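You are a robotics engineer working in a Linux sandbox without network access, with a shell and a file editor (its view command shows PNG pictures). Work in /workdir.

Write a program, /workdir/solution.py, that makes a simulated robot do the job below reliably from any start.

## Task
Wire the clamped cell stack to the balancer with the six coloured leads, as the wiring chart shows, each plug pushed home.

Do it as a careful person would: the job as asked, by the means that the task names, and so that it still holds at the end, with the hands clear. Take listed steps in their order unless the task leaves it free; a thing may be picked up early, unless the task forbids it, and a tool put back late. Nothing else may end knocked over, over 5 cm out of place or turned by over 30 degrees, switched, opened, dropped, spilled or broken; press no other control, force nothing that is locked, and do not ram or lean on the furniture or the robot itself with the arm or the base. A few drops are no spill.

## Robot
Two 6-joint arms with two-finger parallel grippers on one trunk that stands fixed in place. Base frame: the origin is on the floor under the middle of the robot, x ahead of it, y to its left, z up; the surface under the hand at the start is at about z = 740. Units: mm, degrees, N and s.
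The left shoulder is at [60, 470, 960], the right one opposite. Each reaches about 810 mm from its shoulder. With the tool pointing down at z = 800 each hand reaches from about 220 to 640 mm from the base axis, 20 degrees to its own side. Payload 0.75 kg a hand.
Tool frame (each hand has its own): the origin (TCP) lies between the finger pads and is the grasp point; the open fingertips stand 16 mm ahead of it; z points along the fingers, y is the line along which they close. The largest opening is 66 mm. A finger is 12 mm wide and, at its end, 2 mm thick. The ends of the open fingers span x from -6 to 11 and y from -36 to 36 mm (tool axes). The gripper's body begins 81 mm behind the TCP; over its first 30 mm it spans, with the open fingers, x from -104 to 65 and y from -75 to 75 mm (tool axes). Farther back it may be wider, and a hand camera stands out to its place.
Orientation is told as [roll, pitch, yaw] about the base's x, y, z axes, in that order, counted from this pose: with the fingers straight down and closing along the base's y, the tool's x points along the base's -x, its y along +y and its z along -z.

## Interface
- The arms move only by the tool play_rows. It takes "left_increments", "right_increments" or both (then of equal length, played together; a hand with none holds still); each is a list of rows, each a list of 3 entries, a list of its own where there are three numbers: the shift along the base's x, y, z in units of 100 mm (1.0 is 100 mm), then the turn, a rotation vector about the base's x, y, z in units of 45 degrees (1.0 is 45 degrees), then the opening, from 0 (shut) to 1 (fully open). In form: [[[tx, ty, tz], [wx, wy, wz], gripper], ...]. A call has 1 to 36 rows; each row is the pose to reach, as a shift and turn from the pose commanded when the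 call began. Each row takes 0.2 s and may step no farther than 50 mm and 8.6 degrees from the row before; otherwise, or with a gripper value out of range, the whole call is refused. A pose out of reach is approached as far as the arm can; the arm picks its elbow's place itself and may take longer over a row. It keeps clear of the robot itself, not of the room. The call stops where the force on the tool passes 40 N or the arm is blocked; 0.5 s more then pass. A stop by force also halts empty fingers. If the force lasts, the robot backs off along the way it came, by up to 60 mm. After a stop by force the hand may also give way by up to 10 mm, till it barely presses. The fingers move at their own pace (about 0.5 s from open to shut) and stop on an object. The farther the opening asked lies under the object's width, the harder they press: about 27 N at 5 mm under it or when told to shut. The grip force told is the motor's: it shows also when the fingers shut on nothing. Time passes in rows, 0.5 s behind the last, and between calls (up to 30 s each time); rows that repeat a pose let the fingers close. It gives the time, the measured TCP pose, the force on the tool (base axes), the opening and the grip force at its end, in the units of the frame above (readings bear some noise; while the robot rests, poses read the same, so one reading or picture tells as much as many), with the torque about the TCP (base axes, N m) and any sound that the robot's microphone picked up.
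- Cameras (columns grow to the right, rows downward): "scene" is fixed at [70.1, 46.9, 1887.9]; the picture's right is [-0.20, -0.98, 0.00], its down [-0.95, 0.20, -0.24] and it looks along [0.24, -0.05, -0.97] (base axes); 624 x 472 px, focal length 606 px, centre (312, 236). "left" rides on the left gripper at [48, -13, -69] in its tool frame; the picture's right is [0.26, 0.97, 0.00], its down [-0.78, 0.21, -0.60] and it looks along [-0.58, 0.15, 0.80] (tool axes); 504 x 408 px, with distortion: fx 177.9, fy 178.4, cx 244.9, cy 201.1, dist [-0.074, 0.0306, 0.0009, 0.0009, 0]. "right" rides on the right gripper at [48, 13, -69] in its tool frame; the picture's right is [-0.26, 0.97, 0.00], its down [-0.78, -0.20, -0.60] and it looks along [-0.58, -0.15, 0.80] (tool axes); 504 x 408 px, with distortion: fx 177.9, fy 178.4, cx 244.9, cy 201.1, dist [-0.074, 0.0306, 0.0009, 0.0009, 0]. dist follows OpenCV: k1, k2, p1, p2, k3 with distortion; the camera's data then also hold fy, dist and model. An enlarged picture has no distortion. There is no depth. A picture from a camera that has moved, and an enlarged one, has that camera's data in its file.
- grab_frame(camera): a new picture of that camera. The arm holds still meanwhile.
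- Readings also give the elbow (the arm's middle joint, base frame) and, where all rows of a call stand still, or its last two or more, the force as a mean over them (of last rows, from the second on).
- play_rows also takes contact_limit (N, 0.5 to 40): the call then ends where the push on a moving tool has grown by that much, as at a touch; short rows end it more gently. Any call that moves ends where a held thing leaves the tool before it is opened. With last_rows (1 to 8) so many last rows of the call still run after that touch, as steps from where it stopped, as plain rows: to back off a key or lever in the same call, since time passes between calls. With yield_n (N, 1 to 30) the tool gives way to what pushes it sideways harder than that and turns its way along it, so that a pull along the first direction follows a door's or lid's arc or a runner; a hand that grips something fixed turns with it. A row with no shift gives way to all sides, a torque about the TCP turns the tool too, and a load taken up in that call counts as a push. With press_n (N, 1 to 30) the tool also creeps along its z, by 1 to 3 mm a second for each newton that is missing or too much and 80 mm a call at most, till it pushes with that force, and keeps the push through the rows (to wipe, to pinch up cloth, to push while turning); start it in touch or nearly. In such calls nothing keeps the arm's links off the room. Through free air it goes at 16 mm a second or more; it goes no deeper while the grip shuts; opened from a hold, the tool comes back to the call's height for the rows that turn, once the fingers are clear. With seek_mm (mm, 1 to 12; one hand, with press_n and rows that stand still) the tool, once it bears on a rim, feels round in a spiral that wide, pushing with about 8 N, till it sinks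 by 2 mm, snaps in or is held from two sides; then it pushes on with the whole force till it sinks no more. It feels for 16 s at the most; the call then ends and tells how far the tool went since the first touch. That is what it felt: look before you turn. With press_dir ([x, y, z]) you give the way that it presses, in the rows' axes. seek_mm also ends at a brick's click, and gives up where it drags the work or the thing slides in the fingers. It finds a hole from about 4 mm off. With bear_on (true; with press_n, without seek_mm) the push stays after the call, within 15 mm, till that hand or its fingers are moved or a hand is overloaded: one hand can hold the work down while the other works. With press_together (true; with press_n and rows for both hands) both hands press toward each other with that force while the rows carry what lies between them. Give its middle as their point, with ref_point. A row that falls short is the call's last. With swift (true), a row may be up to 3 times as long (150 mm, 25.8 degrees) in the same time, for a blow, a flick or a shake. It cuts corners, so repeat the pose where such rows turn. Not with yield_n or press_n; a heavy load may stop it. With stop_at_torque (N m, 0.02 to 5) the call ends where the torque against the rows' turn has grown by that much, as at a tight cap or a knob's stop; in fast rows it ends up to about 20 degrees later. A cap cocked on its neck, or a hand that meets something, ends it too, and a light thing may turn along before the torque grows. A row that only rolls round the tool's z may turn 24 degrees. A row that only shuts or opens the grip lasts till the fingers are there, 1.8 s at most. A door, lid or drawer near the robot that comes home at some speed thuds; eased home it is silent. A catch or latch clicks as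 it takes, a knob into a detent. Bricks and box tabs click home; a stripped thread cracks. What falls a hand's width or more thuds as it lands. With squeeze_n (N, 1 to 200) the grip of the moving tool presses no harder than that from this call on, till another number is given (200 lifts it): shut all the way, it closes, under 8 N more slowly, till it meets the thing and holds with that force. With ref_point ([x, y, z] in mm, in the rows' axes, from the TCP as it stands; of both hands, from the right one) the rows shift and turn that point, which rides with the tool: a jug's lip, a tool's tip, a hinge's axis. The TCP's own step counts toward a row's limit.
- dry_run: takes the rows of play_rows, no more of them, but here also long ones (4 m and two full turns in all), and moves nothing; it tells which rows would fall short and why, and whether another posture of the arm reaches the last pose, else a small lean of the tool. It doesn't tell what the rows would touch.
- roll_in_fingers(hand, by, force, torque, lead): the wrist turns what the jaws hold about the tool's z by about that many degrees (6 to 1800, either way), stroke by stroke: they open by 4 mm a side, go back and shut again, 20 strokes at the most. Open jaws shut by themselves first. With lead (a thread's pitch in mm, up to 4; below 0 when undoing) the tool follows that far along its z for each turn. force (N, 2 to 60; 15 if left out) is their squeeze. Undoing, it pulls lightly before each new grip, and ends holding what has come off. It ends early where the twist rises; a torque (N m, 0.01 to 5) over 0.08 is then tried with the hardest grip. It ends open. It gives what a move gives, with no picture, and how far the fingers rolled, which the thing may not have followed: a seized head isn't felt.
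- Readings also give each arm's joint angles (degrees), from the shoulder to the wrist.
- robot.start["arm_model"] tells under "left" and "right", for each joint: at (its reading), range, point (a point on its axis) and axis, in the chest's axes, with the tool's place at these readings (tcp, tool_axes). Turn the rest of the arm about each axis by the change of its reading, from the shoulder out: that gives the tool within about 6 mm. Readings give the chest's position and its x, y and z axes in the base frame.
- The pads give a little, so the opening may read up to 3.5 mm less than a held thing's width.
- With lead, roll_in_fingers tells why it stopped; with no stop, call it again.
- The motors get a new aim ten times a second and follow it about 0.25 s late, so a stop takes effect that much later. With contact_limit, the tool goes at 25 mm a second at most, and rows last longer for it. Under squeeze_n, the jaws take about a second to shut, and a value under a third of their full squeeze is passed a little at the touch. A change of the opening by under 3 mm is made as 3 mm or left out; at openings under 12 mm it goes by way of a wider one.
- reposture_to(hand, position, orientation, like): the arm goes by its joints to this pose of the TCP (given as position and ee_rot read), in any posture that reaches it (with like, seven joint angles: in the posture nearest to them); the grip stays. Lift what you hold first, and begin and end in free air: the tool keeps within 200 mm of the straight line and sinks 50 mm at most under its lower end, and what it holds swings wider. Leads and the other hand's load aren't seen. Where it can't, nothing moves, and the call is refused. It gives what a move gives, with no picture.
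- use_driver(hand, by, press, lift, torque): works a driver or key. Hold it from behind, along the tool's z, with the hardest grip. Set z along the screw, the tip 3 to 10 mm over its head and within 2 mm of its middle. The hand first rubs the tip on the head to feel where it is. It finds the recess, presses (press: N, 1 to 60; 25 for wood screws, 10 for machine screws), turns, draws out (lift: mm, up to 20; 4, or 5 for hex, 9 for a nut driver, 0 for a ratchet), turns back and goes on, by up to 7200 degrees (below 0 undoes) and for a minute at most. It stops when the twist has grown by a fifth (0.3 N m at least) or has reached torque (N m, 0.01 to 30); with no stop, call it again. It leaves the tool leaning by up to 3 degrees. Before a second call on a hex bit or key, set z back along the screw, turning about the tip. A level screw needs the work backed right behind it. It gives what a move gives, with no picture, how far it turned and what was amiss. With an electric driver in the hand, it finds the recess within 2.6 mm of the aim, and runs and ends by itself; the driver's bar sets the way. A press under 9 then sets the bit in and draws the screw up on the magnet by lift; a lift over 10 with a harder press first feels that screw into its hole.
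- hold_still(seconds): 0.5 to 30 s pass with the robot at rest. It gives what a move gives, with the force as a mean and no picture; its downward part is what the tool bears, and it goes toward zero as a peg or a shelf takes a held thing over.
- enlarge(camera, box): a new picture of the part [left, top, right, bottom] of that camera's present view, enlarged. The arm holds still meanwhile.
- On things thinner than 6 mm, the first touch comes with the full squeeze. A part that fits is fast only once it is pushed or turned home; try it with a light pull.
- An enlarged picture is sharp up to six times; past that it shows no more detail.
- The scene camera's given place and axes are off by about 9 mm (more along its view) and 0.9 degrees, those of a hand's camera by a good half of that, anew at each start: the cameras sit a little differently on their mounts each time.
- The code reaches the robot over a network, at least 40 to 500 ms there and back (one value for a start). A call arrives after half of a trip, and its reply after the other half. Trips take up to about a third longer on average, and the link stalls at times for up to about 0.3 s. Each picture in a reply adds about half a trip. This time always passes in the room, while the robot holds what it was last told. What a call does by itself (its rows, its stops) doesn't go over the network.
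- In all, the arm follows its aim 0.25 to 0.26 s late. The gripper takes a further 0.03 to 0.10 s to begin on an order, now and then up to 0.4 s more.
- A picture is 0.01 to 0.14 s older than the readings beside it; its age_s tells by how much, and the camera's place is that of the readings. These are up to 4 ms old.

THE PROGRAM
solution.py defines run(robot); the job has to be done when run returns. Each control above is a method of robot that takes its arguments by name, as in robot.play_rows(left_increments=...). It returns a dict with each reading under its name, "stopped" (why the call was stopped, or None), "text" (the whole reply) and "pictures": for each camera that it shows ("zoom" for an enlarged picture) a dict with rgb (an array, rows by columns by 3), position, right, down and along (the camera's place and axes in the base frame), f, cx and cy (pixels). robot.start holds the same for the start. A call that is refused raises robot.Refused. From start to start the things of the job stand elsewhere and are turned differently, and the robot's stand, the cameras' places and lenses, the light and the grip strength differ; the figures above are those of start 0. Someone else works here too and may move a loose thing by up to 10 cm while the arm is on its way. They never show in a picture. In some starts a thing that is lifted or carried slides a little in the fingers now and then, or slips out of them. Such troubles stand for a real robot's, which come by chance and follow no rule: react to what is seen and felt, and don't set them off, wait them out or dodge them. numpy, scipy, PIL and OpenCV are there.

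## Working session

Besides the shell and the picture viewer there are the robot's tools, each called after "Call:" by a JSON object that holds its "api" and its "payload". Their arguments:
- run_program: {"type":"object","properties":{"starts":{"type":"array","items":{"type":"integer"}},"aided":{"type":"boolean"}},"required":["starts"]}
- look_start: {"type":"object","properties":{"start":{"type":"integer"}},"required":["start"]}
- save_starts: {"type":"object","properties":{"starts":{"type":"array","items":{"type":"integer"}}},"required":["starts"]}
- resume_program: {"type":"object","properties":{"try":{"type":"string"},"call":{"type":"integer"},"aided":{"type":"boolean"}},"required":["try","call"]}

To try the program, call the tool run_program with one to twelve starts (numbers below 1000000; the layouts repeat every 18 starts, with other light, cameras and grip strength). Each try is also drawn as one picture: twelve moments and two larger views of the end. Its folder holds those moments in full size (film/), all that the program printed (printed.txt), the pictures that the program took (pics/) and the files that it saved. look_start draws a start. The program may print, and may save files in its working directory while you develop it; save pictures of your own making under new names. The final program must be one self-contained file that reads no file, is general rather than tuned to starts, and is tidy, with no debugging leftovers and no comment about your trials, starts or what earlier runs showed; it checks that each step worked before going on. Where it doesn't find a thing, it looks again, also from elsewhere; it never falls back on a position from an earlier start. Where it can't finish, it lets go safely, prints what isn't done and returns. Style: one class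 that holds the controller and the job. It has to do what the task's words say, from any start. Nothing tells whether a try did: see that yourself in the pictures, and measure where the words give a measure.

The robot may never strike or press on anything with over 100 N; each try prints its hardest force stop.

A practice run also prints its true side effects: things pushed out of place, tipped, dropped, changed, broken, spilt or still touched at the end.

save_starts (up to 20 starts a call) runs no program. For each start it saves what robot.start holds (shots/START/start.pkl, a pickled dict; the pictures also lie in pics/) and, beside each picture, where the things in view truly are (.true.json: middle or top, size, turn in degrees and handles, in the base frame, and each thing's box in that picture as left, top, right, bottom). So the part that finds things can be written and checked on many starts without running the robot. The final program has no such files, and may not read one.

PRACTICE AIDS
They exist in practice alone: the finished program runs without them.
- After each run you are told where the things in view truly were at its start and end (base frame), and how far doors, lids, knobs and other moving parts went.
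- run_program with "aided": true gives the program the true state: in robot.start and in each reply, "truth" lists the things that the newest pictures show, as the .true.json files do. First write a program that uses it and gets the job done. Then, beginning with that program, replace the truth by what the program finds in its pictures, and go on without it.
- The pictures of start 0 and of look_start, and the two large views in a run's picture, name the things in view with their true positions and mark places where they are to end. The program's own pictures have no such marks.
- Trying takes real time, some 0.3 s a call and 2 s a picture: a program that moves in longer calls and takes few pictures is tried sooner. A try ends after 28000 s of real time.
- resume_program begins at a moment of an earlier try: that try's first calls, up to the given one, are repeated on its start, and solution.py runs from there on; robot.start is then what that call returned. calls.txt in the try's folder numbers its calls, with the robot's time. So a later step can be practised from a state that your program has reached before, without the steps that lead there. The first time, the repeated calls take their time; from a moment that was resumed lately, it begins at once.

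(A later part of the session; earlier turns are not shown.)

```bash
cd /workdir && cat src/b_disc.py src/c_plug.py
```

```text
def project(view, points):
    """Pixels of base-frame points in a view."""
    p = apply(view.to_camera, points)
    return view.centre + view.focal * p[..., :2] / np.maximum(p[..., 2:], 1)


def sample(image, pixels):
    pixels = np.asarray(pixels, np.float32)
    return cv2.remap(image, pixels[..., 0], pixels[..., 1], cv2.INTER_LINEAR, borderMode=cv2.BORDER_REPLICATE)


def visible(view, pixels):
    """Which pixels lie in the picture and are not hidden by the fingers."""
    u, v = np.moveaxis(np.round(pixels).astype(int), -1, 0)
    rows, columns = view.free.shape
    inside = (u > 0) & (v > 0) & (u < columns - 1) & (v < rows - 1)
    return inside & view.free[np.clip(v, 0, rows - 1), np.clip(u, 0, columns - 1)]


def finger_mask(view, mount, opening):
    """True where the picture is not covered by the hand's own fingers."""
    sections = [(17.5, -2, 7.5, 0, 2.5), (-32, -22, 18.5, 4, 24), (-48, -28, 27, 6, 27)]
    rings = [[(x, y + opening / 2, z) for x in (x0, x1) for y in (y0, y1)] for z, x0, x1, y0, y1 in sections]
    covered = np.zeros(view.image.shape[:2], np.uint8)
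    for sign, k in itertools.product((1, -1), (0, 1)):
        p = apply(inverse(mount), np.array(rings[k] + rings[k + 1]) * [1, sign, 1])
        pixels = view.centre + view.focal * p[:, :2] / np.maximum(p[:, 2:], 1)
        cv2.fillConvexPoly(covered, cv2.convexHull(np.round(pixels).astype(np.int32)), 1)
    return cv2.distanceTransform(1 - covered, cv2.DIST_L2, 3) > view.focal * 0.012


def socket_points(panel):
    return np.array([SOCKETS[name][1] for name in PANELS[panel].names])


def ring_response(patch):
    """How much each place of a top view (1 mm a pixel) looks like the middle of a socket's disc."""
    patch = cv2.GaussianBlur(patch, (0, 0), 0.8)
    gx, gy = cv2.Sobel(patch, cv2.CV_32F, 1, 0) / 8, cv2.Sobel(patch, cv2.CV_32F, 0, 1) / 8
    strength = (gx * gx + gy * gy).sum(2) + 40
    y, x = np.mgrid[-14:15, -14:15]
    r = np.hypot(x, y) + 1e-6
    ring = np.exp(-0.5 * (r - DISC_RADIUS) ** 2)
    ring = ring / ring.sum() / r ** 2
    return (cv2.filter2D((gx * gx - gy * gy).sum(2) / strength, -1, np.float32(ring * (x * x - y * y)))
            + cv2.filter2D((2 * gx * gy).sum(2) / strength, -1, np.float32(ring * 2 * x * y)))


def match_discs(view, pose, points, span):
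    """Rough pixels of a panel's discs within span of where pose puts them, and which were seen."""
    half = (points[0, :2] + span + 20).astype(int)
    x, y = np.mgrid[-half[0]:half[0] + 1, -half[1]:half[1] + 1]
    pixels = project(view, apply(pose, np.stack([x, y, 0 * x], -1)))
    response = ring_response(sample(view.image, pixels)) * visible(view, pixels)
    tolerant = ndimage.maximum_filter(response, 7)
    best, cells = -np.inf, None
    for scale, angle in itertools.product((0.92, 0.96, 1, 1.04, 1.08), range(-9, 10, 3)):
        corners = np.round(scale * apply(spin(2, angle), points)[:, :2]).astype(int) + half - span
        total = sum(tolerant[i:i + 2 * span + 1, j:j + 2 * span + 1] for i, j in corners)
        if total.max() > best:
            best, cells = total.max(), corners + np.unravel_index(total.argmax(), total.shape)
    for cell in cells:
        low = np.maximum(cell - 5, 0)
        window = response[low[0]:cell[0] + 6, low[1]:cell[1] + 6]
        cell[:] = low + np.unravel_index(window.argmax(), window.shape)
    return pixels[cells[:, 0], cells[:, 1]], response[cells[:, 0], cells[:, 1]] > 0.3


def fit_disc(view, pose, point, reach):
    """Middle of the disc near a point of the panel, in the panel's frame, or None."""
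    rays = np.array([heading(a) for a in range(0, 360, 6)])
    radii = np.arange(DISC_RADIUS - reach - 1, DISC_RADIUS + reach + 1.01, 0.1)
    pixels = project(view, apply(pose, point + rays[:, None] * radii[:, None]))
    slope = ndimage.gaussian_filter1d(sample(view.image, pixels).sum(2), 2.5, axis=1, order=1)[:, 8:-8]
    peak = slope.argmax(1)
    good = visible(view, pixels).all(1) & (slope.max(1) > 4) & (peak > 0) & (peak < slope.shape[1] - 1)
    offsets, design, weights = radii[8:-8][peak] - DISC_RADIUS, np.c_[rays[:, :2], np.ones(len(rays))], good * 1.0
    for tolerance in (1.5, 0.8, 0.5, 0.3, 0.25, 0.25):
        fit = np.linalg.solve(design.T * weights @ design + np.diag([1e-3, 1e-3, 1]), design.T * weights @ offsets)
        weights = good * np.exp(-0.5 * ((offsets - design @ fit) / tolerance) ** 2)
    return point + [fit[0], fit[1], 0] if weights.sum() > 24 else None


def locate_disc(view, middle):
    """Middle of the level disc that is seen at that point, with the distance that its size tells; or None."""
    rim = DISC_RADIUS * np.array([heading(a) for a in range(0, 360, 4)])
    scale, move = view.focal / np.linalg.norm(middle - view.camera[:3, 3]), np.zeros(3)
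    for span in (0.8, 0.5, 0.4):
        pixels = project(view, middle + move + rim)
        normals = (np.roll(pixels, -1, 0) - np.roll(pixels, 1, 0)) @ [[0, 1], [-1, 0]]
        normals /= np.linalg.norm(normals, axis=1)[:, None]
        offsets = np.linspace(-1, 1, 33)[:, None] * max(span * scale, 2)
        lines = pixels + offsets[..., None] * normals
        slope = (sample(view.smooth, lines + 0.6 * normals) - sample(view.smooth, lines - 0.6 * normals)).sum(2)
        crest = np.maximum(slope - 0.7 * slope.max(0), 1e-9)
        edges = pixels + ((crest * offsets).sum(0) / crest.sum(0))[:, None] * normals
        good = (slope.max(0) > 12) & visible(view, pixels)

        def residual(v):
            return np.r_[((project(view, middle + v + rim) - edges) * normals).sum(1)[good] / scale / 0.08, v / 2.5]
        fit = least_squares(residual, move, loss='cauchy')
        move = fit.x
    return middle + move if (np.abs(fit.fun[:-3]) < 1).sum() > 35 else None


def fit_points(view, pose, points, pixels, noise):
    """The pose near the given one that puts the points on the pixels, and the error left."""
    def residual(v):
        return np.r_[(project(view, apply(pose @ nudge(v), points)) - pixels).ravel() / noise, v[:3] / 6, v[3:] / 40]
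    fit = least_squares(residual, np.zeros(6), loss='soft_l1')
    return pose @ nudge(fit.x), noise * np.sqrt(np.mean(fit.fun[:-6] ** 2))


def find_panel(view, panel, pose, span):
    """Pose of a socket panel as this view shows it, with the discs seen and their pixels, or None."""
    points = socket_points(panel)
    pixels, seen = match_discs(view, pose, points, span)
    for reach, noise in ((2.5, 1.5), (1.5, 0.3), (1.5, 0.3), (None, 0.3)):
        if seen.sum() < 4:
            return None
        pose, error = fit_points(view, pose, points[seen], pixels[seen], noise)
        if reach:
            middles = [fit_disc(view, pose, point, reach) for point in points]
            seen = np.array([middle is not None for middle in middles])
            pixels = project(view, apply(pose, [p if m is None else m for p, m in zip(points, middles)]))
    return (pose, points[seen], pixels[seen]) if error < 0.3 else None


def tint_maps(view, grey):
    """Adds to a view its brightness and, for each tint, how surely a pixel has it."""
    view.smooth = cv2.GaussianBlur(view.image, (0, 0), 0.7)
    logs = np.log(view.smooth / np.float32(grey) + 0.04)
    view.light = logs[..., 1]
    chroma = logs[..., ::2] - logs[..., 1:2]
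    distances = []
    for tint, least, most in TINTS.values():
        tint = np.float32(tint)
        share = np.clip(chroma @ tint / (tint @ tint), least, most)
        distances.append(((chroma - share[..., None] * tint) ** 2).sum(2))
    likely = np.exp((np.min(distances, 0) - distances) / (2 * 0.06 ** 2))
    view.tint = dict(zip(TINTS, np.float32(likely / likely.sum(0))))
    bright = np.clip((view.light + 0.3) / 0.2, 0, 1)
    view.tint['white'] = view.tint['neutral'] * bright
    view.tint['black'] = view.tint['neutral'] * (1 - bright) + view.tint['mat'] * np.clip((-1 - view.light) / 0.3, 0, 1)
    view.tint['dark'] = (view.tint['neutral'] + view.tint['mat']) * np.clip((-0.55 - view.light) / 0.25, 0, 1)


def plug_parts():
    """Corner points of the plug's convex parts: pin, body and strain relief."""
    circle = np.array([heading(a) for a in range(0, 360, 15)])
    pin, relief = (np.vstack([r * circle + z * Z for r, z in rings])
                   for rings in (((1.95, PLUG_FACE), (1.95, 30), (1, PLUG_TIP)), ((4.5, -PLUG_FACE), (2.8, PLUG_TAIL))))
    ball = np.array([unit(v) for v in itertools.product(range(-3, 4), repeat=3) if 3 in np.abs(v)])
    core = np.array([PLUG_HALF, PLUG_HALF, PLUG_FACE]) - PLUG_BEVEL
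    return pin, PLUG_BEVEL * ball + np.where(ball < 0, -1, 1) * core, relief


PLUG_PARTS = plug_parts()


def plug_outline(view, pose):
    """Points of the plug's outline in its own frame, their outward normals in the picture, and which are the pin's."""
    hulls = []
    for part in PLUG_PARTS:
        pixels = np.float32(project(view, apply(pose, part)))
        order = cv2.convexHull(pixels, returnPoints=False)[:, 0]
        hulls.append((part[order], pixels[order]))
    scale = view.focal / apart(pose, view.camera)
    points, normals, on_pin = [], [], []
    for k, (corners, pixels) in enumerate(hulls):
        corners, pixels = np.vstack([corners, corners[:1]]), np.vstack([pixels, pixels[:1]])
        length = np.r_[0, np.cumsum(np.linalg.norm(np.diff(pixels, axis=0), axis=1))]
        for mark in np.arange(0, length[-1], scale * (0.6 if k == 0 else 0.9)):
            i = np.searchsorted(length, mark, 'right') - 1
            share = (mark - length[i]) / (length[i + 1] - length[i])
            point, pixel = (a[i] + share * (a[i + 1] - a[i]) for a in (corners, pixels))
            covered = any(cv2.pointPolygonTest(other, (float(pixel[0]), float(pixel[1])), True) > -0.7 * scale
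                          for j, (_, other) in enumerate(hulls) if j != k)
            if not covered and point[2] > PLUG_TAIL + 0.5:
                edge = unit(pixels[i + 1] - pixels[i])
                points.append(point)
                normals.append((edge[1], -edge[0]))
                on_pin.append(k == 0)
    return np.array(points), np.array(normals), np.array(on_pin), scale


def edge_evidence(view, colour, inner, outer, on_pin):
    """How well pairs of pixels, just inside and outside the outline, fit a plug of that colour."""
    own = view.tint['neutral' if colour in ('black', 'white') else colour]
    inside, outside = (np.where(on_pin, sample(view.tint['brass'], p), sample(own, p)) for p in (inner, outer))
    rise = np.clip((sample(view.light, outer) - sample(view.light, inner)) / 0.4, -1, 1)
    evidence = inside * (1 - outside * (1 - 0.45 * np.abs(rise)))
    if colour == 'black':
        evidence = np.where(on_pin, evidence, np.maximum(0.4 * evidence, rise * sample(view.tint['dark'], inner)))
    return evidence * visible(view, outer)


def search_plug(view, colour, guess, spread, trials):
    """How well, and by which move of about that spread, the guessed plug's outline can be put on the picture."""
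    points, normals, on_pin, scale = plug_outline(view, guess)
    points, normals, on_pin = points[::2], normals[::2], on_pin[::2]
    random, best = np.random.default_rng(0), np.zeros(6)
    for width, gap in ((1.2, 1.8), (0.5, 1.3), (0.2, 0.9)):
        moves = np.vstack([best, best + random.normal(size=(trials, 6)) * spread * width])
        moved = points @ Rotation.from_rotvec(moves[:, :3], degrees=True).as_matrix().transpose(0, 2, 1)
        pixels = project(view, apply(guess, moved + moves[:, None, 3:]))
        step = normals * np.where(on_pin, min(gap, 1.3), gap)[:, None] * scale
        score = edge_evidence(view, colour, pixels - step, pixels + step, on_pin).mean(1)
        score -= 0.002 * ((moves / spread) ** 2).sum(1)
        best = moves[np.argmax(score)]
    return score.max(), best


def plug_edges(view, colour, pose, span, sharp):
    """Where the plug's edges lie within span of its outline at that pose: by their colours, or sharply by the slope."""
    points, normals, on_pin, scale = plug_outline(view, pose)
    offsets = np.linspace(-1, 1, 33)[:, None] * max(span, 1.3 / scale)
    pixels = project(view, apply(pose, points))
    lines, step = pixels + offsets[..., None] * scale * normals, normals * max(0.5 * scale, 1.1)
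    evidence = edge_evidence(view, colour, lines - step, lines + step, on_pin)
    belief = evidence.max(0)
    weights = belief * (belief > 0.2) / max(0.4, 0.8 / scale)
    if sharp:
        evidence = np.linalg.norm(sample(view.smooth, lines + 0.6 * normals) - sample(view.smooth, lines - 0.6 * normals), axis=2)
        weights = np.clip(evidence.max(0) / 12, 0, 1) * (belief > 0.1) / max(0.09, 0.4 / scale)
    crest = np.maximum(evidence - 0.7 * evidence.max(0), 1e-9) * np.exp(-0.5 * (offsets / offsets[-1]) ** 2)
    edges = pixels + ((crest * offsets).sum(0) / crest.sum(0) * scale)[:, None] * normals
    shown = visible(view, pixels)
    seen = [(belief[part & shown] > 0.3).sum() / max((part & shown).sum(), 0.3 * part.sum(), 1) for part in (~on_pin, on_pin)]
    return points, edges, normals * (weights / scale)[:, None], seen


def fit_plug(view, colour, guess, spread, reach=1.0, trials=600):
    """Fits the plug's outline to a view.

    spread is the expected error of the guess (three turns, three shifts, in the plug's frame); the search goes
    reach times as far. Gives the pose, the shares of the body's and the pin's outline that were seen, and the
    share of the edges that it matches closely.
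    """
    spread = np.array(spread, float)
    best = search_plug(view, colour, guess, spread * reach, trials)[1]
    for span, sharp in ((2.0, False), (1.2, False), (0.8, False), (0.7, True), (0.5, True), (0.4, True), (0.4, True)):
        points, edges, gauges, (body, pin) = plug_edges(view, colour, guess @ nudge(best), span, sharp)

        def residual(v):
            errors = ((project(view, apply(guess @ nudge(v), points)) - edges) * gauges).sum(1)
            return np.r_[np.sign(errors) * np.sqrt(np.log1p(errors ** 2)), v / spread]
        best = least_squares(residual, best, x_scale=spread, max_nfev=8).x
    used = gauges.any(1)
    match = np.exp(-residual(best)[:-6][used] ** 2).sum() / max(used.sum(), 1)
    return SimpleNamespace(pose=guess @ nudge(best), body=body, pin=pin, match=match)


def plug_templates(angle):
    """Top-view filters (1 mm a pixel) for a plug's own colour and for its brass pin."""
    x, y = np.mgrid[-35:36, -35:36]
    along, across = x * heading(angle)[0] + y * heading(angle)[1], np.abs(y * heading(angle)[0] - x * heading(angle)[1])

    def zone(first, last, near, far):
        inside = (along > first) & (along < last) & (across >= near) & (across < far)
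        return np.float32(inside / inside.sum())
    body = (0.8 * zone(-14, 14, 0, 5) + 0.2 * zone(-27, -17, 0, 2.5) - 0.4 * zone(-14, 14, 10, 13)
            - 0.5 * zone(21, 31, 0, 7) - 0.3 * zone(-30, -22, 7.5, 11))
    return body, zone(19, 30, 0, 2) - zone(19, 30, 4, 7)


def spot_plugs(view, colour, plane, size):
    """Likely poses of plugs of a colour that lie in the x-y plane of a pose, within size of its origin."""
    x, y = np.mgrid[-size:size + 1, -size:size + 1]
    places = np.stack([x, y, 0 * x], -1)
    pixels = project(view, apply(plane, places))
    own, brass = (sample(view.tint[name], pixels) * np.float32(visible(view, pixels)) for name in (colour, 'brass'))
    seeds = (cv2.blur(own, (9, 9)) > 0.75) & ndimage.maximum_filter(cv2.blur(brass, (3, 3)) > 0.5, 61)
    angles, poses = np.arange(0, 360, 10), []
    templates = [plug_templates(angle) for angle in angles] if seeds.any() else []
    for extent in ndimage.find_objects(ndimage.label(ndimage.maximum_filter(seeds, 15))[0]):
        window = tuple(slice(max(part.start - 30, 0), part.stop + 30) for part in extent)
        scores = np.array([cv2.filter2D(own[window], -1, body, borderType=cv2.BORDER_CONSTANT)
                           + 0.6 * np.minimum(cv2.filter2D(brass[window], -1, pin, borderType=cv2.BORDER_CONSTANT), 0.6)
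                           for body, pin in templates])
        score = scores.max(0) * seeds[window]
        while score.max() > 0.7:
            i, j = np.unravel_index(score.argmax(), score.shape)
            poses.append((score.max(), frame(heading(angles[scores[:, i, j].argmax()]), Z, places[window][i, j])))
            score[segment_distance(places[window], *apply(poses[-1][1], [-22 * Z, 16 * Z])) < 10] = 0
    return [plane @ pose for _, pose in sorted(poses, key=lambda item: -item[0])[:5]]


def drop_background(view, background):
    """Takes out of a view's tints all that an earlier view from the same place showed as well."""
    pixels = np.dstack(np.indices(view.light.shape)[::-1])
    rays = np.dstack([(pixels - view.centre) / view.focal, np.ones(view.light.shape)])
    before, near = sample(background.smooth, project(background, apply(view.camera, 400 * rays))), np.ones((3, 3), np.uint8)
    change = np.maximum(view.smooth - cv2.dilate(before, near), cv2.erode(before, near) - view.smooth).max(2)
    new = cv2.dilate(cv2.morphologyEx(np.uint8(change > 9), cv2.MORPH_OPEN, near), near, iterations=3)
    view.tint = {name: tint * new for name, tint in view.tint.items()}


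def find_hanging_plug(view, colour, guess, size):
    """Pose of the plug that a view shows hanging within size of the guess, however it is tilted; or None."""
    eye, spread, guesses = view.camera[:3, 3], np.array([4, 12, 15, 9, 1.5, 2.5]), [guess]
    for flat in spot_plugs(view, colour, frame(eye - guess[:3, 3], Z, guess[:3, 3]), size):
        guesses += [rigid(flat[:3, :3], eye + scale * (flat[:3, 3] - eye)) @ spin(1, pitch)
                    for pitch, scale in itertools.product((0, -25, 25, -50, 50), (0.87, 1, 1.15))]
    rough = [(*search_plug(view, colour, pose, spread, 300), pose) for pose in guesses if pose[2, 2] < 0]
    fits = [fit_plug(view, colour, pose @ nudge(move), 2 * spread, 0.3)
            for _, move, pose in sorted(rough, key=lambda item: -item[0])[:6]]
    fits = [fit for fit in fits if fit.body > 0.6 and fit.pin > 0.5 and fit.match > 0.4 and fit.pose[2, 2] < -0.2]
    return max(fits, key=lambda fit: fit.match * (2 * fit.body + fit.pin)).pose if fits else None


def silhouette(view, solids, margin):
    """Mask of the pixels that these convex solids cover, widened by a margin in pixels."""
    covered = np.zeros(view.image.shape[:2], np.uint8)
    for corners in solids:
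        pixels = np.clip(project(view, corners), -2e4, 2e4)
        cv2.fillConvexPoly(covered, cv2.convexHull(np.round(pixels).astype(np.int32)), 1)
    return cv2.distanceTransform(1 - covered, cv2.DIST_L2, 3) <= margin
```

Call:
{"api": "run_program", "payload": {"starts": [0,2,3,6,9,13,4,5], "aided": true}}

```text
start 0: the program ran to its end; ended at 754 s after 520 calls; force stops 0; side effects: wi red lead a is still touched; picture: runs/029_start0/film.png
truly, at the start (base frame, mm): green lead middle [522.0, 424.0, 743.0]; green plug middle [378.0, 419.0, 746.0], turned -80.0 degrees; green plug middle [386.0, 376.0, 746.0], turned -80.0 degrees; white lead middle [504.0, 276.0, 745.0]; white plug middle [356.0, 283.0, 747.0], turned -84.0 degrees; white plug middle [369.0, 237.0, 746.0], turned -89.0 degrees; black lead middle [418.0, 254.0, 743.0]; black plug middle [278.0, 219.0, 746.0], turned -68.0 degrees; black plug middle [294.0, 179.0, 746.0], turned -71.0 degrees; blue lead middle [388.0, -277.0, 752.0]; blue plug middle [283.0, -229.0, 746.0], turned -79.0 degrees; blue plug middle [291.0, -273.0, 746.0], turned -80.0 degrees; red lead middle [560.0, -422.0, 743.0]; red plug middle [430.0, -359.0, 746.0], turned -107.0 degrees; red plug middle [417.0, -401.0, 746.0], turned -107.0 degrees; yellow lead middle [427.0, -349.0, 745.0]
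truly, at the end (base frame, mm): green lead middle [522.0, 424.0, 743.0]; green plug middle [378.0, 419.0, 746.0], turned -80.0 degrees; green plug middle [386.0, 376.0, 746.0], turned -80.0 degrees; white lead middle [504.0, 276.0, 745.0]; white plug middle [356.0, 283.0, 747.0], turned -84.0 degrees; white plug middle [369.0, 237.0, 746.0], turned -89.0 degrees; black lead middle [418.0, 254.0, 743.0]; black plug middle [278.0, 219.0, 746.0], turned -68.0 degrees; black plug middle [294.0, 179.0, 746.0], turned -71.0 degrees; blue lead middle [388.0, -277.0, 752.0]; blue plug middle [283.0, -229.0, 746.0], turned -79.0 degrees; blue plug middle [291.0, -273.0, 746.0], turned -80.0 degrees; red lead middle [388.0, -161.0, 1000.0]; red plug middle [328.0, -242.0, 1077.0], turned -20.0 degrees; red plug middle [357.0, -15.0, 877.0], turned -62.0 degrees; yellow lead middle [477.0, -359.0, 744.0]

start 2: the program ran to its end; ended at 721 s after 513 calls; force stops 5, the hardest at 40 N; side effects: wi red lead b is still touched; picture: runs/029_start2/film.png
truly, at the start (base frame, mm): green lead middle [612.0, 274.0, 744.0]; green plug middle [474.0, 315.0, 747.0], turned -98.0 degrees; green plug middle [467.0, 271.0, 747.0], turned -98.0 degrees; white lead middle [463.0, 261.0, 743.0]; white plug middle [323.0, 223.0, 746.0], turned -66.0 degrees; white plug middle [341.0, 183.0, 746.0], turned -66.0 degrees; black lead middle [552.0, 93.0, 743.0]; black plug middle [423.0, 158.0, 746.0], turned -108.0 degrees; black plug middle [410.0, 116.0, 746.0], turned -108.0 degrees; blue lead middle [621.0, -353.0, 743.0]; blue plug middle [470.0, -335.0, 746.0], turned -87.0 degrees; blue plug middle [485.0, -384.0, 746.0], turned -91.0 degrees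; red lead middle [478.0, -387.0, 743.0]; red plug middle [333.0, -393.0, 746.0], turned -79.0 degrees; red plug middle [342.0, -436.0, 746.0], turned -79.0 degrees; yellow lead middle [602.0, -473.0, 743.0]
truly, at the end (base frame, mm): green lead middle [612.0, 274.0, 744.0]; green plug middle [474.0, 315.0, 747.0], turned -98.0 degrees; green plug middle [467.0, 271.0, 747.0], turned -98.0 degrees; white lead middle [463.0, 261.0, 743.0]; white plug middle [323.0, 223.0, 746.0], turned -66.0 degrees; white plug middle [341.0, 183.0, 746.0], turned -66.0 degrees; black lead middle [552.0, 93.0, 743.0]; black plug middle [423.0, 158.0, 746.0], turned -108.0 degrees; black plug middle [410.0, 116.0, 746.0], turned -108.0 degrees; blue lead middle [606.0, -366.0, 743.0]; blue plug middle [470.0, -335.0, 746.0], turned -87.0 degrees; blue plug middle [456.0, -377.0, 746.0], turned -93.0 degrees; red lead middle [443.0, -176.0, 1040.0]; red plug middle [407.0, -65.0, 877.0], turned -61.0 degrees; red plug middle [374.0, -293.0, 1080.0], turned -31.0 degrees; yellow lead middle [602.0, -473.0, 743.0]

start 3: the program ran to its end; ended at 804 s after 533 calls; force stops 0; side effects: wi red lead a is still touched; wi red lead b is still touched; picture: runs/029_start3/film.png
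truly, at the start (base frame, mm): green lead middle [455.0, 419.0, 743.0]; green plug middle [312.0, 440.0, 746.0], turned -90.0 degrees; green plug middle [312.0, 396.0, 746.0], turned -90.0 degrees; white lead middle [550.0, 364.0, 743.0]; white plug middle [415.0, 312.0, 746.0], turned -60.0 degrees; white plug middle [437.0, 273.0, 746.0], turned -60.0 degrees; black lead middle [453.0, 209.0, 743.0]; black plug middle [323.0, 204.0, 746.0], turned -97.0 degrees; black plug middle [318.0, 161.0, 746.0], turned -97.0 degrees; blue lead middle [522.0, -249.0, 743.0]; blue plug middle [379.0, -225.0, 746.0], turned -91.0 degrees; blue plug middle [378.0, -269.0, 746.0], turned -91.0 degrees; red lead middle [508.0, -346.0, 743.0]; red plug middle [368.0, -310.0, 746.0], turned -96.0 degrees; red plug middle [364.0, -354.0, 746.0], turned -96.0 degrees; yellow lead middle [449.0, -452.0, 743.0]
truly, at the end (base frame, mm): green lead middle [455.0, 419.0, 743.0]; green plug middle [312.0, 440.0, 746.0], turned -90.0 degrees; green plug middle [312.0, 396.0, 746.0], turned -90.0 degrees; white lead middle [550.0, 364.0, 743.0]; white plug middle [415.0, 312.0, 746.0], turned -60.0 degrees; white plug middle [437.0, 273.0, 746.0], turned -60.0 degrees; black lead middle [453.0, 209.0, 743.0]; black plug middle [323.0, 204.0, 746.0], turned -97.0 degrees; black plug middle [318.0, 161.0, 746.0], turned -97.0 degrees; blue lead middle [522.0, -249.0, 743.0]; blue plug middle [379.0, -225.0, 746.0], turned -91.0 degrees; blue plug middle [378.0, -269.0, 746.0], turned -91.0 degrees; red lead middle [418.0, -113.0, 1006.0]; red plug middle [407.0, 36.0, 926.0], turned 13.0 degrees; red plug middle [383.0, -192.0, 1080.0], turned -19.0 degrees; yellow lead middle [449.0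, -452.0, 743.0]

start 6: the program ran to its end; ended at 898 s after 486 calls; force stops 14, the hardest at 42 N; side effects: wi red lead a is still touched; wi red lead b is still touched; picture: runs/029_start6/film.png
truly, at the start (base frame, mm): green lead middle [497.0, 331.0, 743.0]; green plug middle [352.0, 336.0, 746.0], turned -83.0 degrees; green plug middle [357.0, 293.0, 746.0], turned -83.0 degrees; white lead middle [612.0, 215.0, 743.0]; white plug middle [469.0, 234.0, 746.0], turned -89.0 degrees; white plug middle [470.0, 190.0, 746.0], turned -89.0 degrees; black lead middle [494.0, 100.0, 743.0]; black plug middle [360.0, 122.0, 746.0], turned -106.0 degrees; black plug middle [348.0, 80.0, 746.0], turned -106.0 degrees; blue lead middle [487.0, -322.0, 744.0]; blue plug middle [366.0, -265.0, 746.0], turned -62.0 degrees; blue plug middle [386.0, -305.0, 746.0], turned -64.0 degrees; red lead middle [514.0, -357.0, 743.0]; red plug middle [369.0, -360.0, 746.0], turned -80.0 degrees; red plug middle [377.0, -404.0, 746.0], turned -80.0 degrees; yellow lead middle [555.0, -478.0, 743.0]
truly, at the end (base frame, mm): green lead middle [497.0, 331.0, 743.0]; green plug middle [352.0, 336.0, 746.0], turned -83.0 degrees; green plug middle [357.0, 293.0, 746.0], turned -83.0 degrees; white lead middle [612.0, 215.0, 743.0]; white plug middle [469.0, 234.0, 746.0], turned -89.0 degrees; white plug middle [470.0, 190.0, 746.0], turned -89.0 degrees; black lead middle [494.0, 100.0, 743.0]; black plug middle [360.0, 122.0, 746.0], turned -106.0 degrees; black plug middle [348.0, 80.0, 746.0], turned -106.0 degrees; blue lead middle [490.0, -316.0, 743.0]; blue plug middle [366.0, -265.0, 746.0], turned -62.0 degrees; blue plug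 middle [385.0, -305.0, 746.0], turned -65.0 degrees; red lead middle [495.0, -212.0, 1024.0]; red plug middle [427.0, -290.0, 1079.0], turned -35.0 degrees; red plug middle [458.0, -64.0, 938.0], turned -47.0 degrees; yellow lead middle [555.0, -478.0, 743.0]

start 9: the program ran to its end; ended at 632 s after 399 calls; force stops 0; side effects: wi red lead a is still touched; wi red lead b is still touched; picture: runs/029_start9/film.png
truly, at the start (base frame, mm): green lead middle [556.0, 398.0, 744.0]; green plug middle [417.0, 361.0, 746.0], turned -64.0 degrees; green plug middle [434.0, 321.0, 746.0], turned -67.0 degrees; white lead middle [478.0, 342.0, 743.0]; white plug middle [339.0, 290.0, 746.0], turned -61.0 degrees; white plug middle [367.0, 255.0, 746.0], turned -64.0 degrees; black lead middle [460.0, 212.0, 743.0]; black plug middle [316.0, 195.0, 746.0], turned -74.0 degrees; black plug middle [328.0, 152.0, 746.0], turned -74.0 degrees; blue lead middle [443.0, -288.0, 743.0]; blue plug middle [297.0, -275.0, 746.0], turned -82.0 degrees; blue plug middle [303.0, -319.0, 746.0], turned -82.0 degrees; red lead middle [459.0, -402.0, 743.0]; red plug middle [320.0, -362.0, 746.0], turned -97.0 degrees; red plug middle [314.0, -406.0, 746.0], turned -97.0 degrees; yellow lead middle [619.0, -555.0, 743.0]
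truly, at the end (base frame, mm): green lead middle [556.0, 398.0, 744.0]; green plug middle [417.0, 361.0, 746.0], turned -64.0 degrees; green plug middle [434.0, 321.0, 746.0], turned -67.0 degrees; white lead middle [478.0, 342.0, 743.0]; white plug middle [339.0, 290.0, 746.0], turned -61.0 degrees; white plug middle [367.0, 255.0, 746.0], turned -64.0 degrees; black lead middle [460.0, 212.0, 743.0]; black plug middle [316.0, 195.0, 746.0], turned -74.0 degrees; black plug middle [328.0, 152.0, 746.0], turned -74.0 degrees; blue lead middle [443.0, -288.0, 743.0]; blue plug middle [297.0, -275.0, 746.0], turned -82.0 degrees; red lead middle [390.0, -163.0, 985.0]; red plug middle [407.0, -16.0, 881.0], turned -53.0 degrees; red plug middle [377.0, -246.0, 1074.0], turned -24.0 degrees; yellow lead middle [619.0, -555.0, 743.0]; yellow plug middle [508.0, -463.0, 746.0], turned -121.0 degrees

start 13: the program ran to its end; ended at 597 s after 414 calls; force stops 6, the hardest at 40 N; side effects: wi red lead a is still touched; picture: runs/029_start13/film.png
truly, at the start (base frame, mm): green lead middle [600.0, 270.0, 745.0]; green plug middle [493.0, 368.0, 747.0], turned -122.0 degrees; green plug middle [469.0, 330.0, 746.0], turned -122.0 degrees; white lead middle [519.0, 290.0, 744.0]; white plug middle [375.0, 295.0, 746.0], turned -83.0 degrees; white plug middle [380.0, 252.0, 746.0], turned -83.0 degrees; black lead middle [552.0, 209.0, 743.0]; black plug middle [410.0, 192.0, 746.0], turned -76.0 degrees; black plug middle [420.0, 149.0, 746.0], turned -74.0 degrees; blue lead middle [485.0, -223.0, 777.0]; blue plug middle [365.0, -250.0, 746.0], turned -75.0 degrees; blue plug middle [377.0, -293.0, 746.0], turned -75.0 degrees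; red lead middle [490.0, -307.0, 743.0]; red plug middle [354.0, -355.0, 746.0], turned -62.0 degrees; red plug middle [375.0, -394.0, 746.0], turned -62.0 degrees; yellow lead middle [636.0, -566.0, 743.0]
truly, at the end (base frame, mm): green lead middle [600.0, 270.0, 745.0]; green plug middle [493.0, 368.0, 747.0], turned -122.0 degrees; green plug middle [469.0, 330.0, 746.0], turned -122.0 degrees; white lead middle [519.0, 290.0, 744.0]; white plug middle [375.0, 295.0, 746.0], turned -83.0 degrees; white plug middle [380.0, 252.0, 746.0], turned -83.0 degrees; black lead middle [552.0, 209.0, 743.0]; black plug middle [410.0, 192.0, 746.0], turned -76.0 degrees; black plug middle [420.0, 149.0, 746.0], turned -74.0 degrees; blue lead middle [487.0, -231.0, 775.0]; blue plug middle [358.0, -253.0, 746.0], turned -75.0 degrees; blue plug middle [377.0, -293.0, 746.0], turned -76.0 degrees; red lead middle [427.0, -156.0, 985.0]; red plug middle [430.0, -241.0, 1072.0], turned -26.0 degrees; red plug middle [457.0, -15.0, 877.0], turned -47.0 degrees; yellow lead middle [636.0, -566.0, 743.0]

start 4: the program ran to its end; ended at 702 s after 422 calls; force stops 2, the hardest at 40 N; side effects: wi red lead a is still touched; picture: runs/029_start4/film.png
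truly, at the start (base frame, mm): green lead middle [624.0, 443.0, 743.0]; green plug middle [483.0, 408.0, 746.0], turned -67.0 degrees; green plug middle [500.0, 367.0, 746.0], turned -67.0 degrees; white lead middle [534.0, 311.0, 743.0]; white plug middle [395.0, 352.0, 746.0], turned -98.0 degrees; white plug middle [389.0, 309.0, 746.0], turned -98.0 degrees; black lead middle [473.0, 213.0, 743.0]; black plug middle [354.0, 168.0, 746.0], turned -81.0 degrees; black plug middle [361.0, 124.0, 746.0], turned -81.0 degrees; blue lead middle [629.0, -244.0, 743.0]; blue plug middle [484.0, -240.0, 746.0], turned -83.0 degrees; blue plug middle [490.0, -284.0, 746.0], turned -83.0 degrees; red lead middle [520.0, -344.0, 743.0]; red plug middle [385.0, -290.0, 746.0], turned -102.0 degrees; red plug middle [376.0, -332.0, 746.0], turned -102.0 degrees; yellow lead middle [640.0, -344.0, 744.0]
truly, at the end (base frame, mm): green lead middle [624.0, 443.0, 743.0]; green plug middle [483.0, 408.0, 746.0], turned -67.0 degrees; green plug middle [500.0, 367.0, 746.0], turned -67.0 degrees; white lead middle [534.0, 311.0, 743.0]; white plug middle [395.0, 352.0, 746.0], turned -98.0 degrees; white plug middle [389.0, 309.0, 746.0], turned -98.0 degrees; black lead middle [473.0, 213.0, 743.0]; black plug middle [354.0, 168.0, 746.0], turned -81.0 degrees; black plug middle [361.0, 124.0, 746.0], turned -81.0 degrees; blue lead middle [629.0, -244.0, 743.0]; blue plug middle [484.0, -240.0, 746.0], turned -83.0 degrees; blue plug middle [490.0, -284.0, 746.0], turned -83.0 degrees; red lead middle [490.0, -111.0, 1002.0]; red plug middle [424.0, -193.0, 1071.0], turned -82.0 degrees; red plug middle [457.0, 35.0, 877.0], turned -56.0 degrees; yellow lead middle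 [638.0, -342.0, 743.0]

start 5: the program ran to its end; ended at 948 s after 504 calls; force stops 0; side effects: wi red lead a is still touched; wi red lead b is still touched; picture: runs/029_start5/film.png
truly, at the start (base frame, mm): green lead middle [563.0, 314.0, 743.0]; green plug middle [415.0, 337.0, 746.0], turned -93.0 degrees; green plug middle [427.0, 293.0, 746.0], turned -91.0 degrees; white lead middle [438.0, 279.0, 743.0]; white plug middle [294.0, 271.0, 746.0], turned -75.0 degrees; white plug middle [305.0, 229.0, 746.0], turned -75.0 degrees; black lead middle [555.0, 221.0, 743.0]; black plug middle [417.0, 215.0, 746.0], turned -74.0 degrees; black plug middle [415.0, 169.0, 746.0], turned -72.0 degrees; blue lead middle [519.0, -265.0, 744.0]; blue plug middle [372.0, -267.0, 746.0], turned -58.0 degrees; blue plug middle [395.0, -305.0, 746.0], turned -59.0 degrees; red lead middle [416.0, -310.0, 743.0]; red plug middle [272.0, -323.0, 746.0], turned -76.0 degrees; red plug middle [282.0, -366.0, 746.0], turned -76.0 degrees; yellow lead middle [550.0, -450.0, 743.0]
truly, at the end (base frame, mm): green lead middle [563.0, 314.0, 743.0]; green plug middle [415.0, 337.0, 746.0], turned -93.0 degrees; green plug middle [427.0, 293.0, 746.0], turned -91.0 degrees; white lead middle [438.0, 279.0, 743.0]; white plug middle [294.0, 271.0, 746.0], turned -75.0 degrees; white plug middle [305.0, 229.0, 746.0], turned -75.0 degrees; black lead middle [555.0, 221.0, 743.0]; black plug middle [417.0, 215.0, 746.0], turned -74.0 degrees; black plug middle [415.0, 169.0, 746.0], turned -72.0 degrees; blue lead middle [487.0, -321.0, 743.0]; blue plug middle [371.0, -266.0, 746.0], turned -62.0 degrees; blue plug middle [340.0, -340.0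, 746.0], turned -70.0 degrees; red lead middle [400.0, -158.0, 1038.0]; red plug middle [332.0, -242.0, 1079.0], turned -20.0 degrees; red plug middle [362.0, -25.0, 965.0], turned -59.0 degrees; yellow lead middle [550.0, -450.0, 743.0]
```

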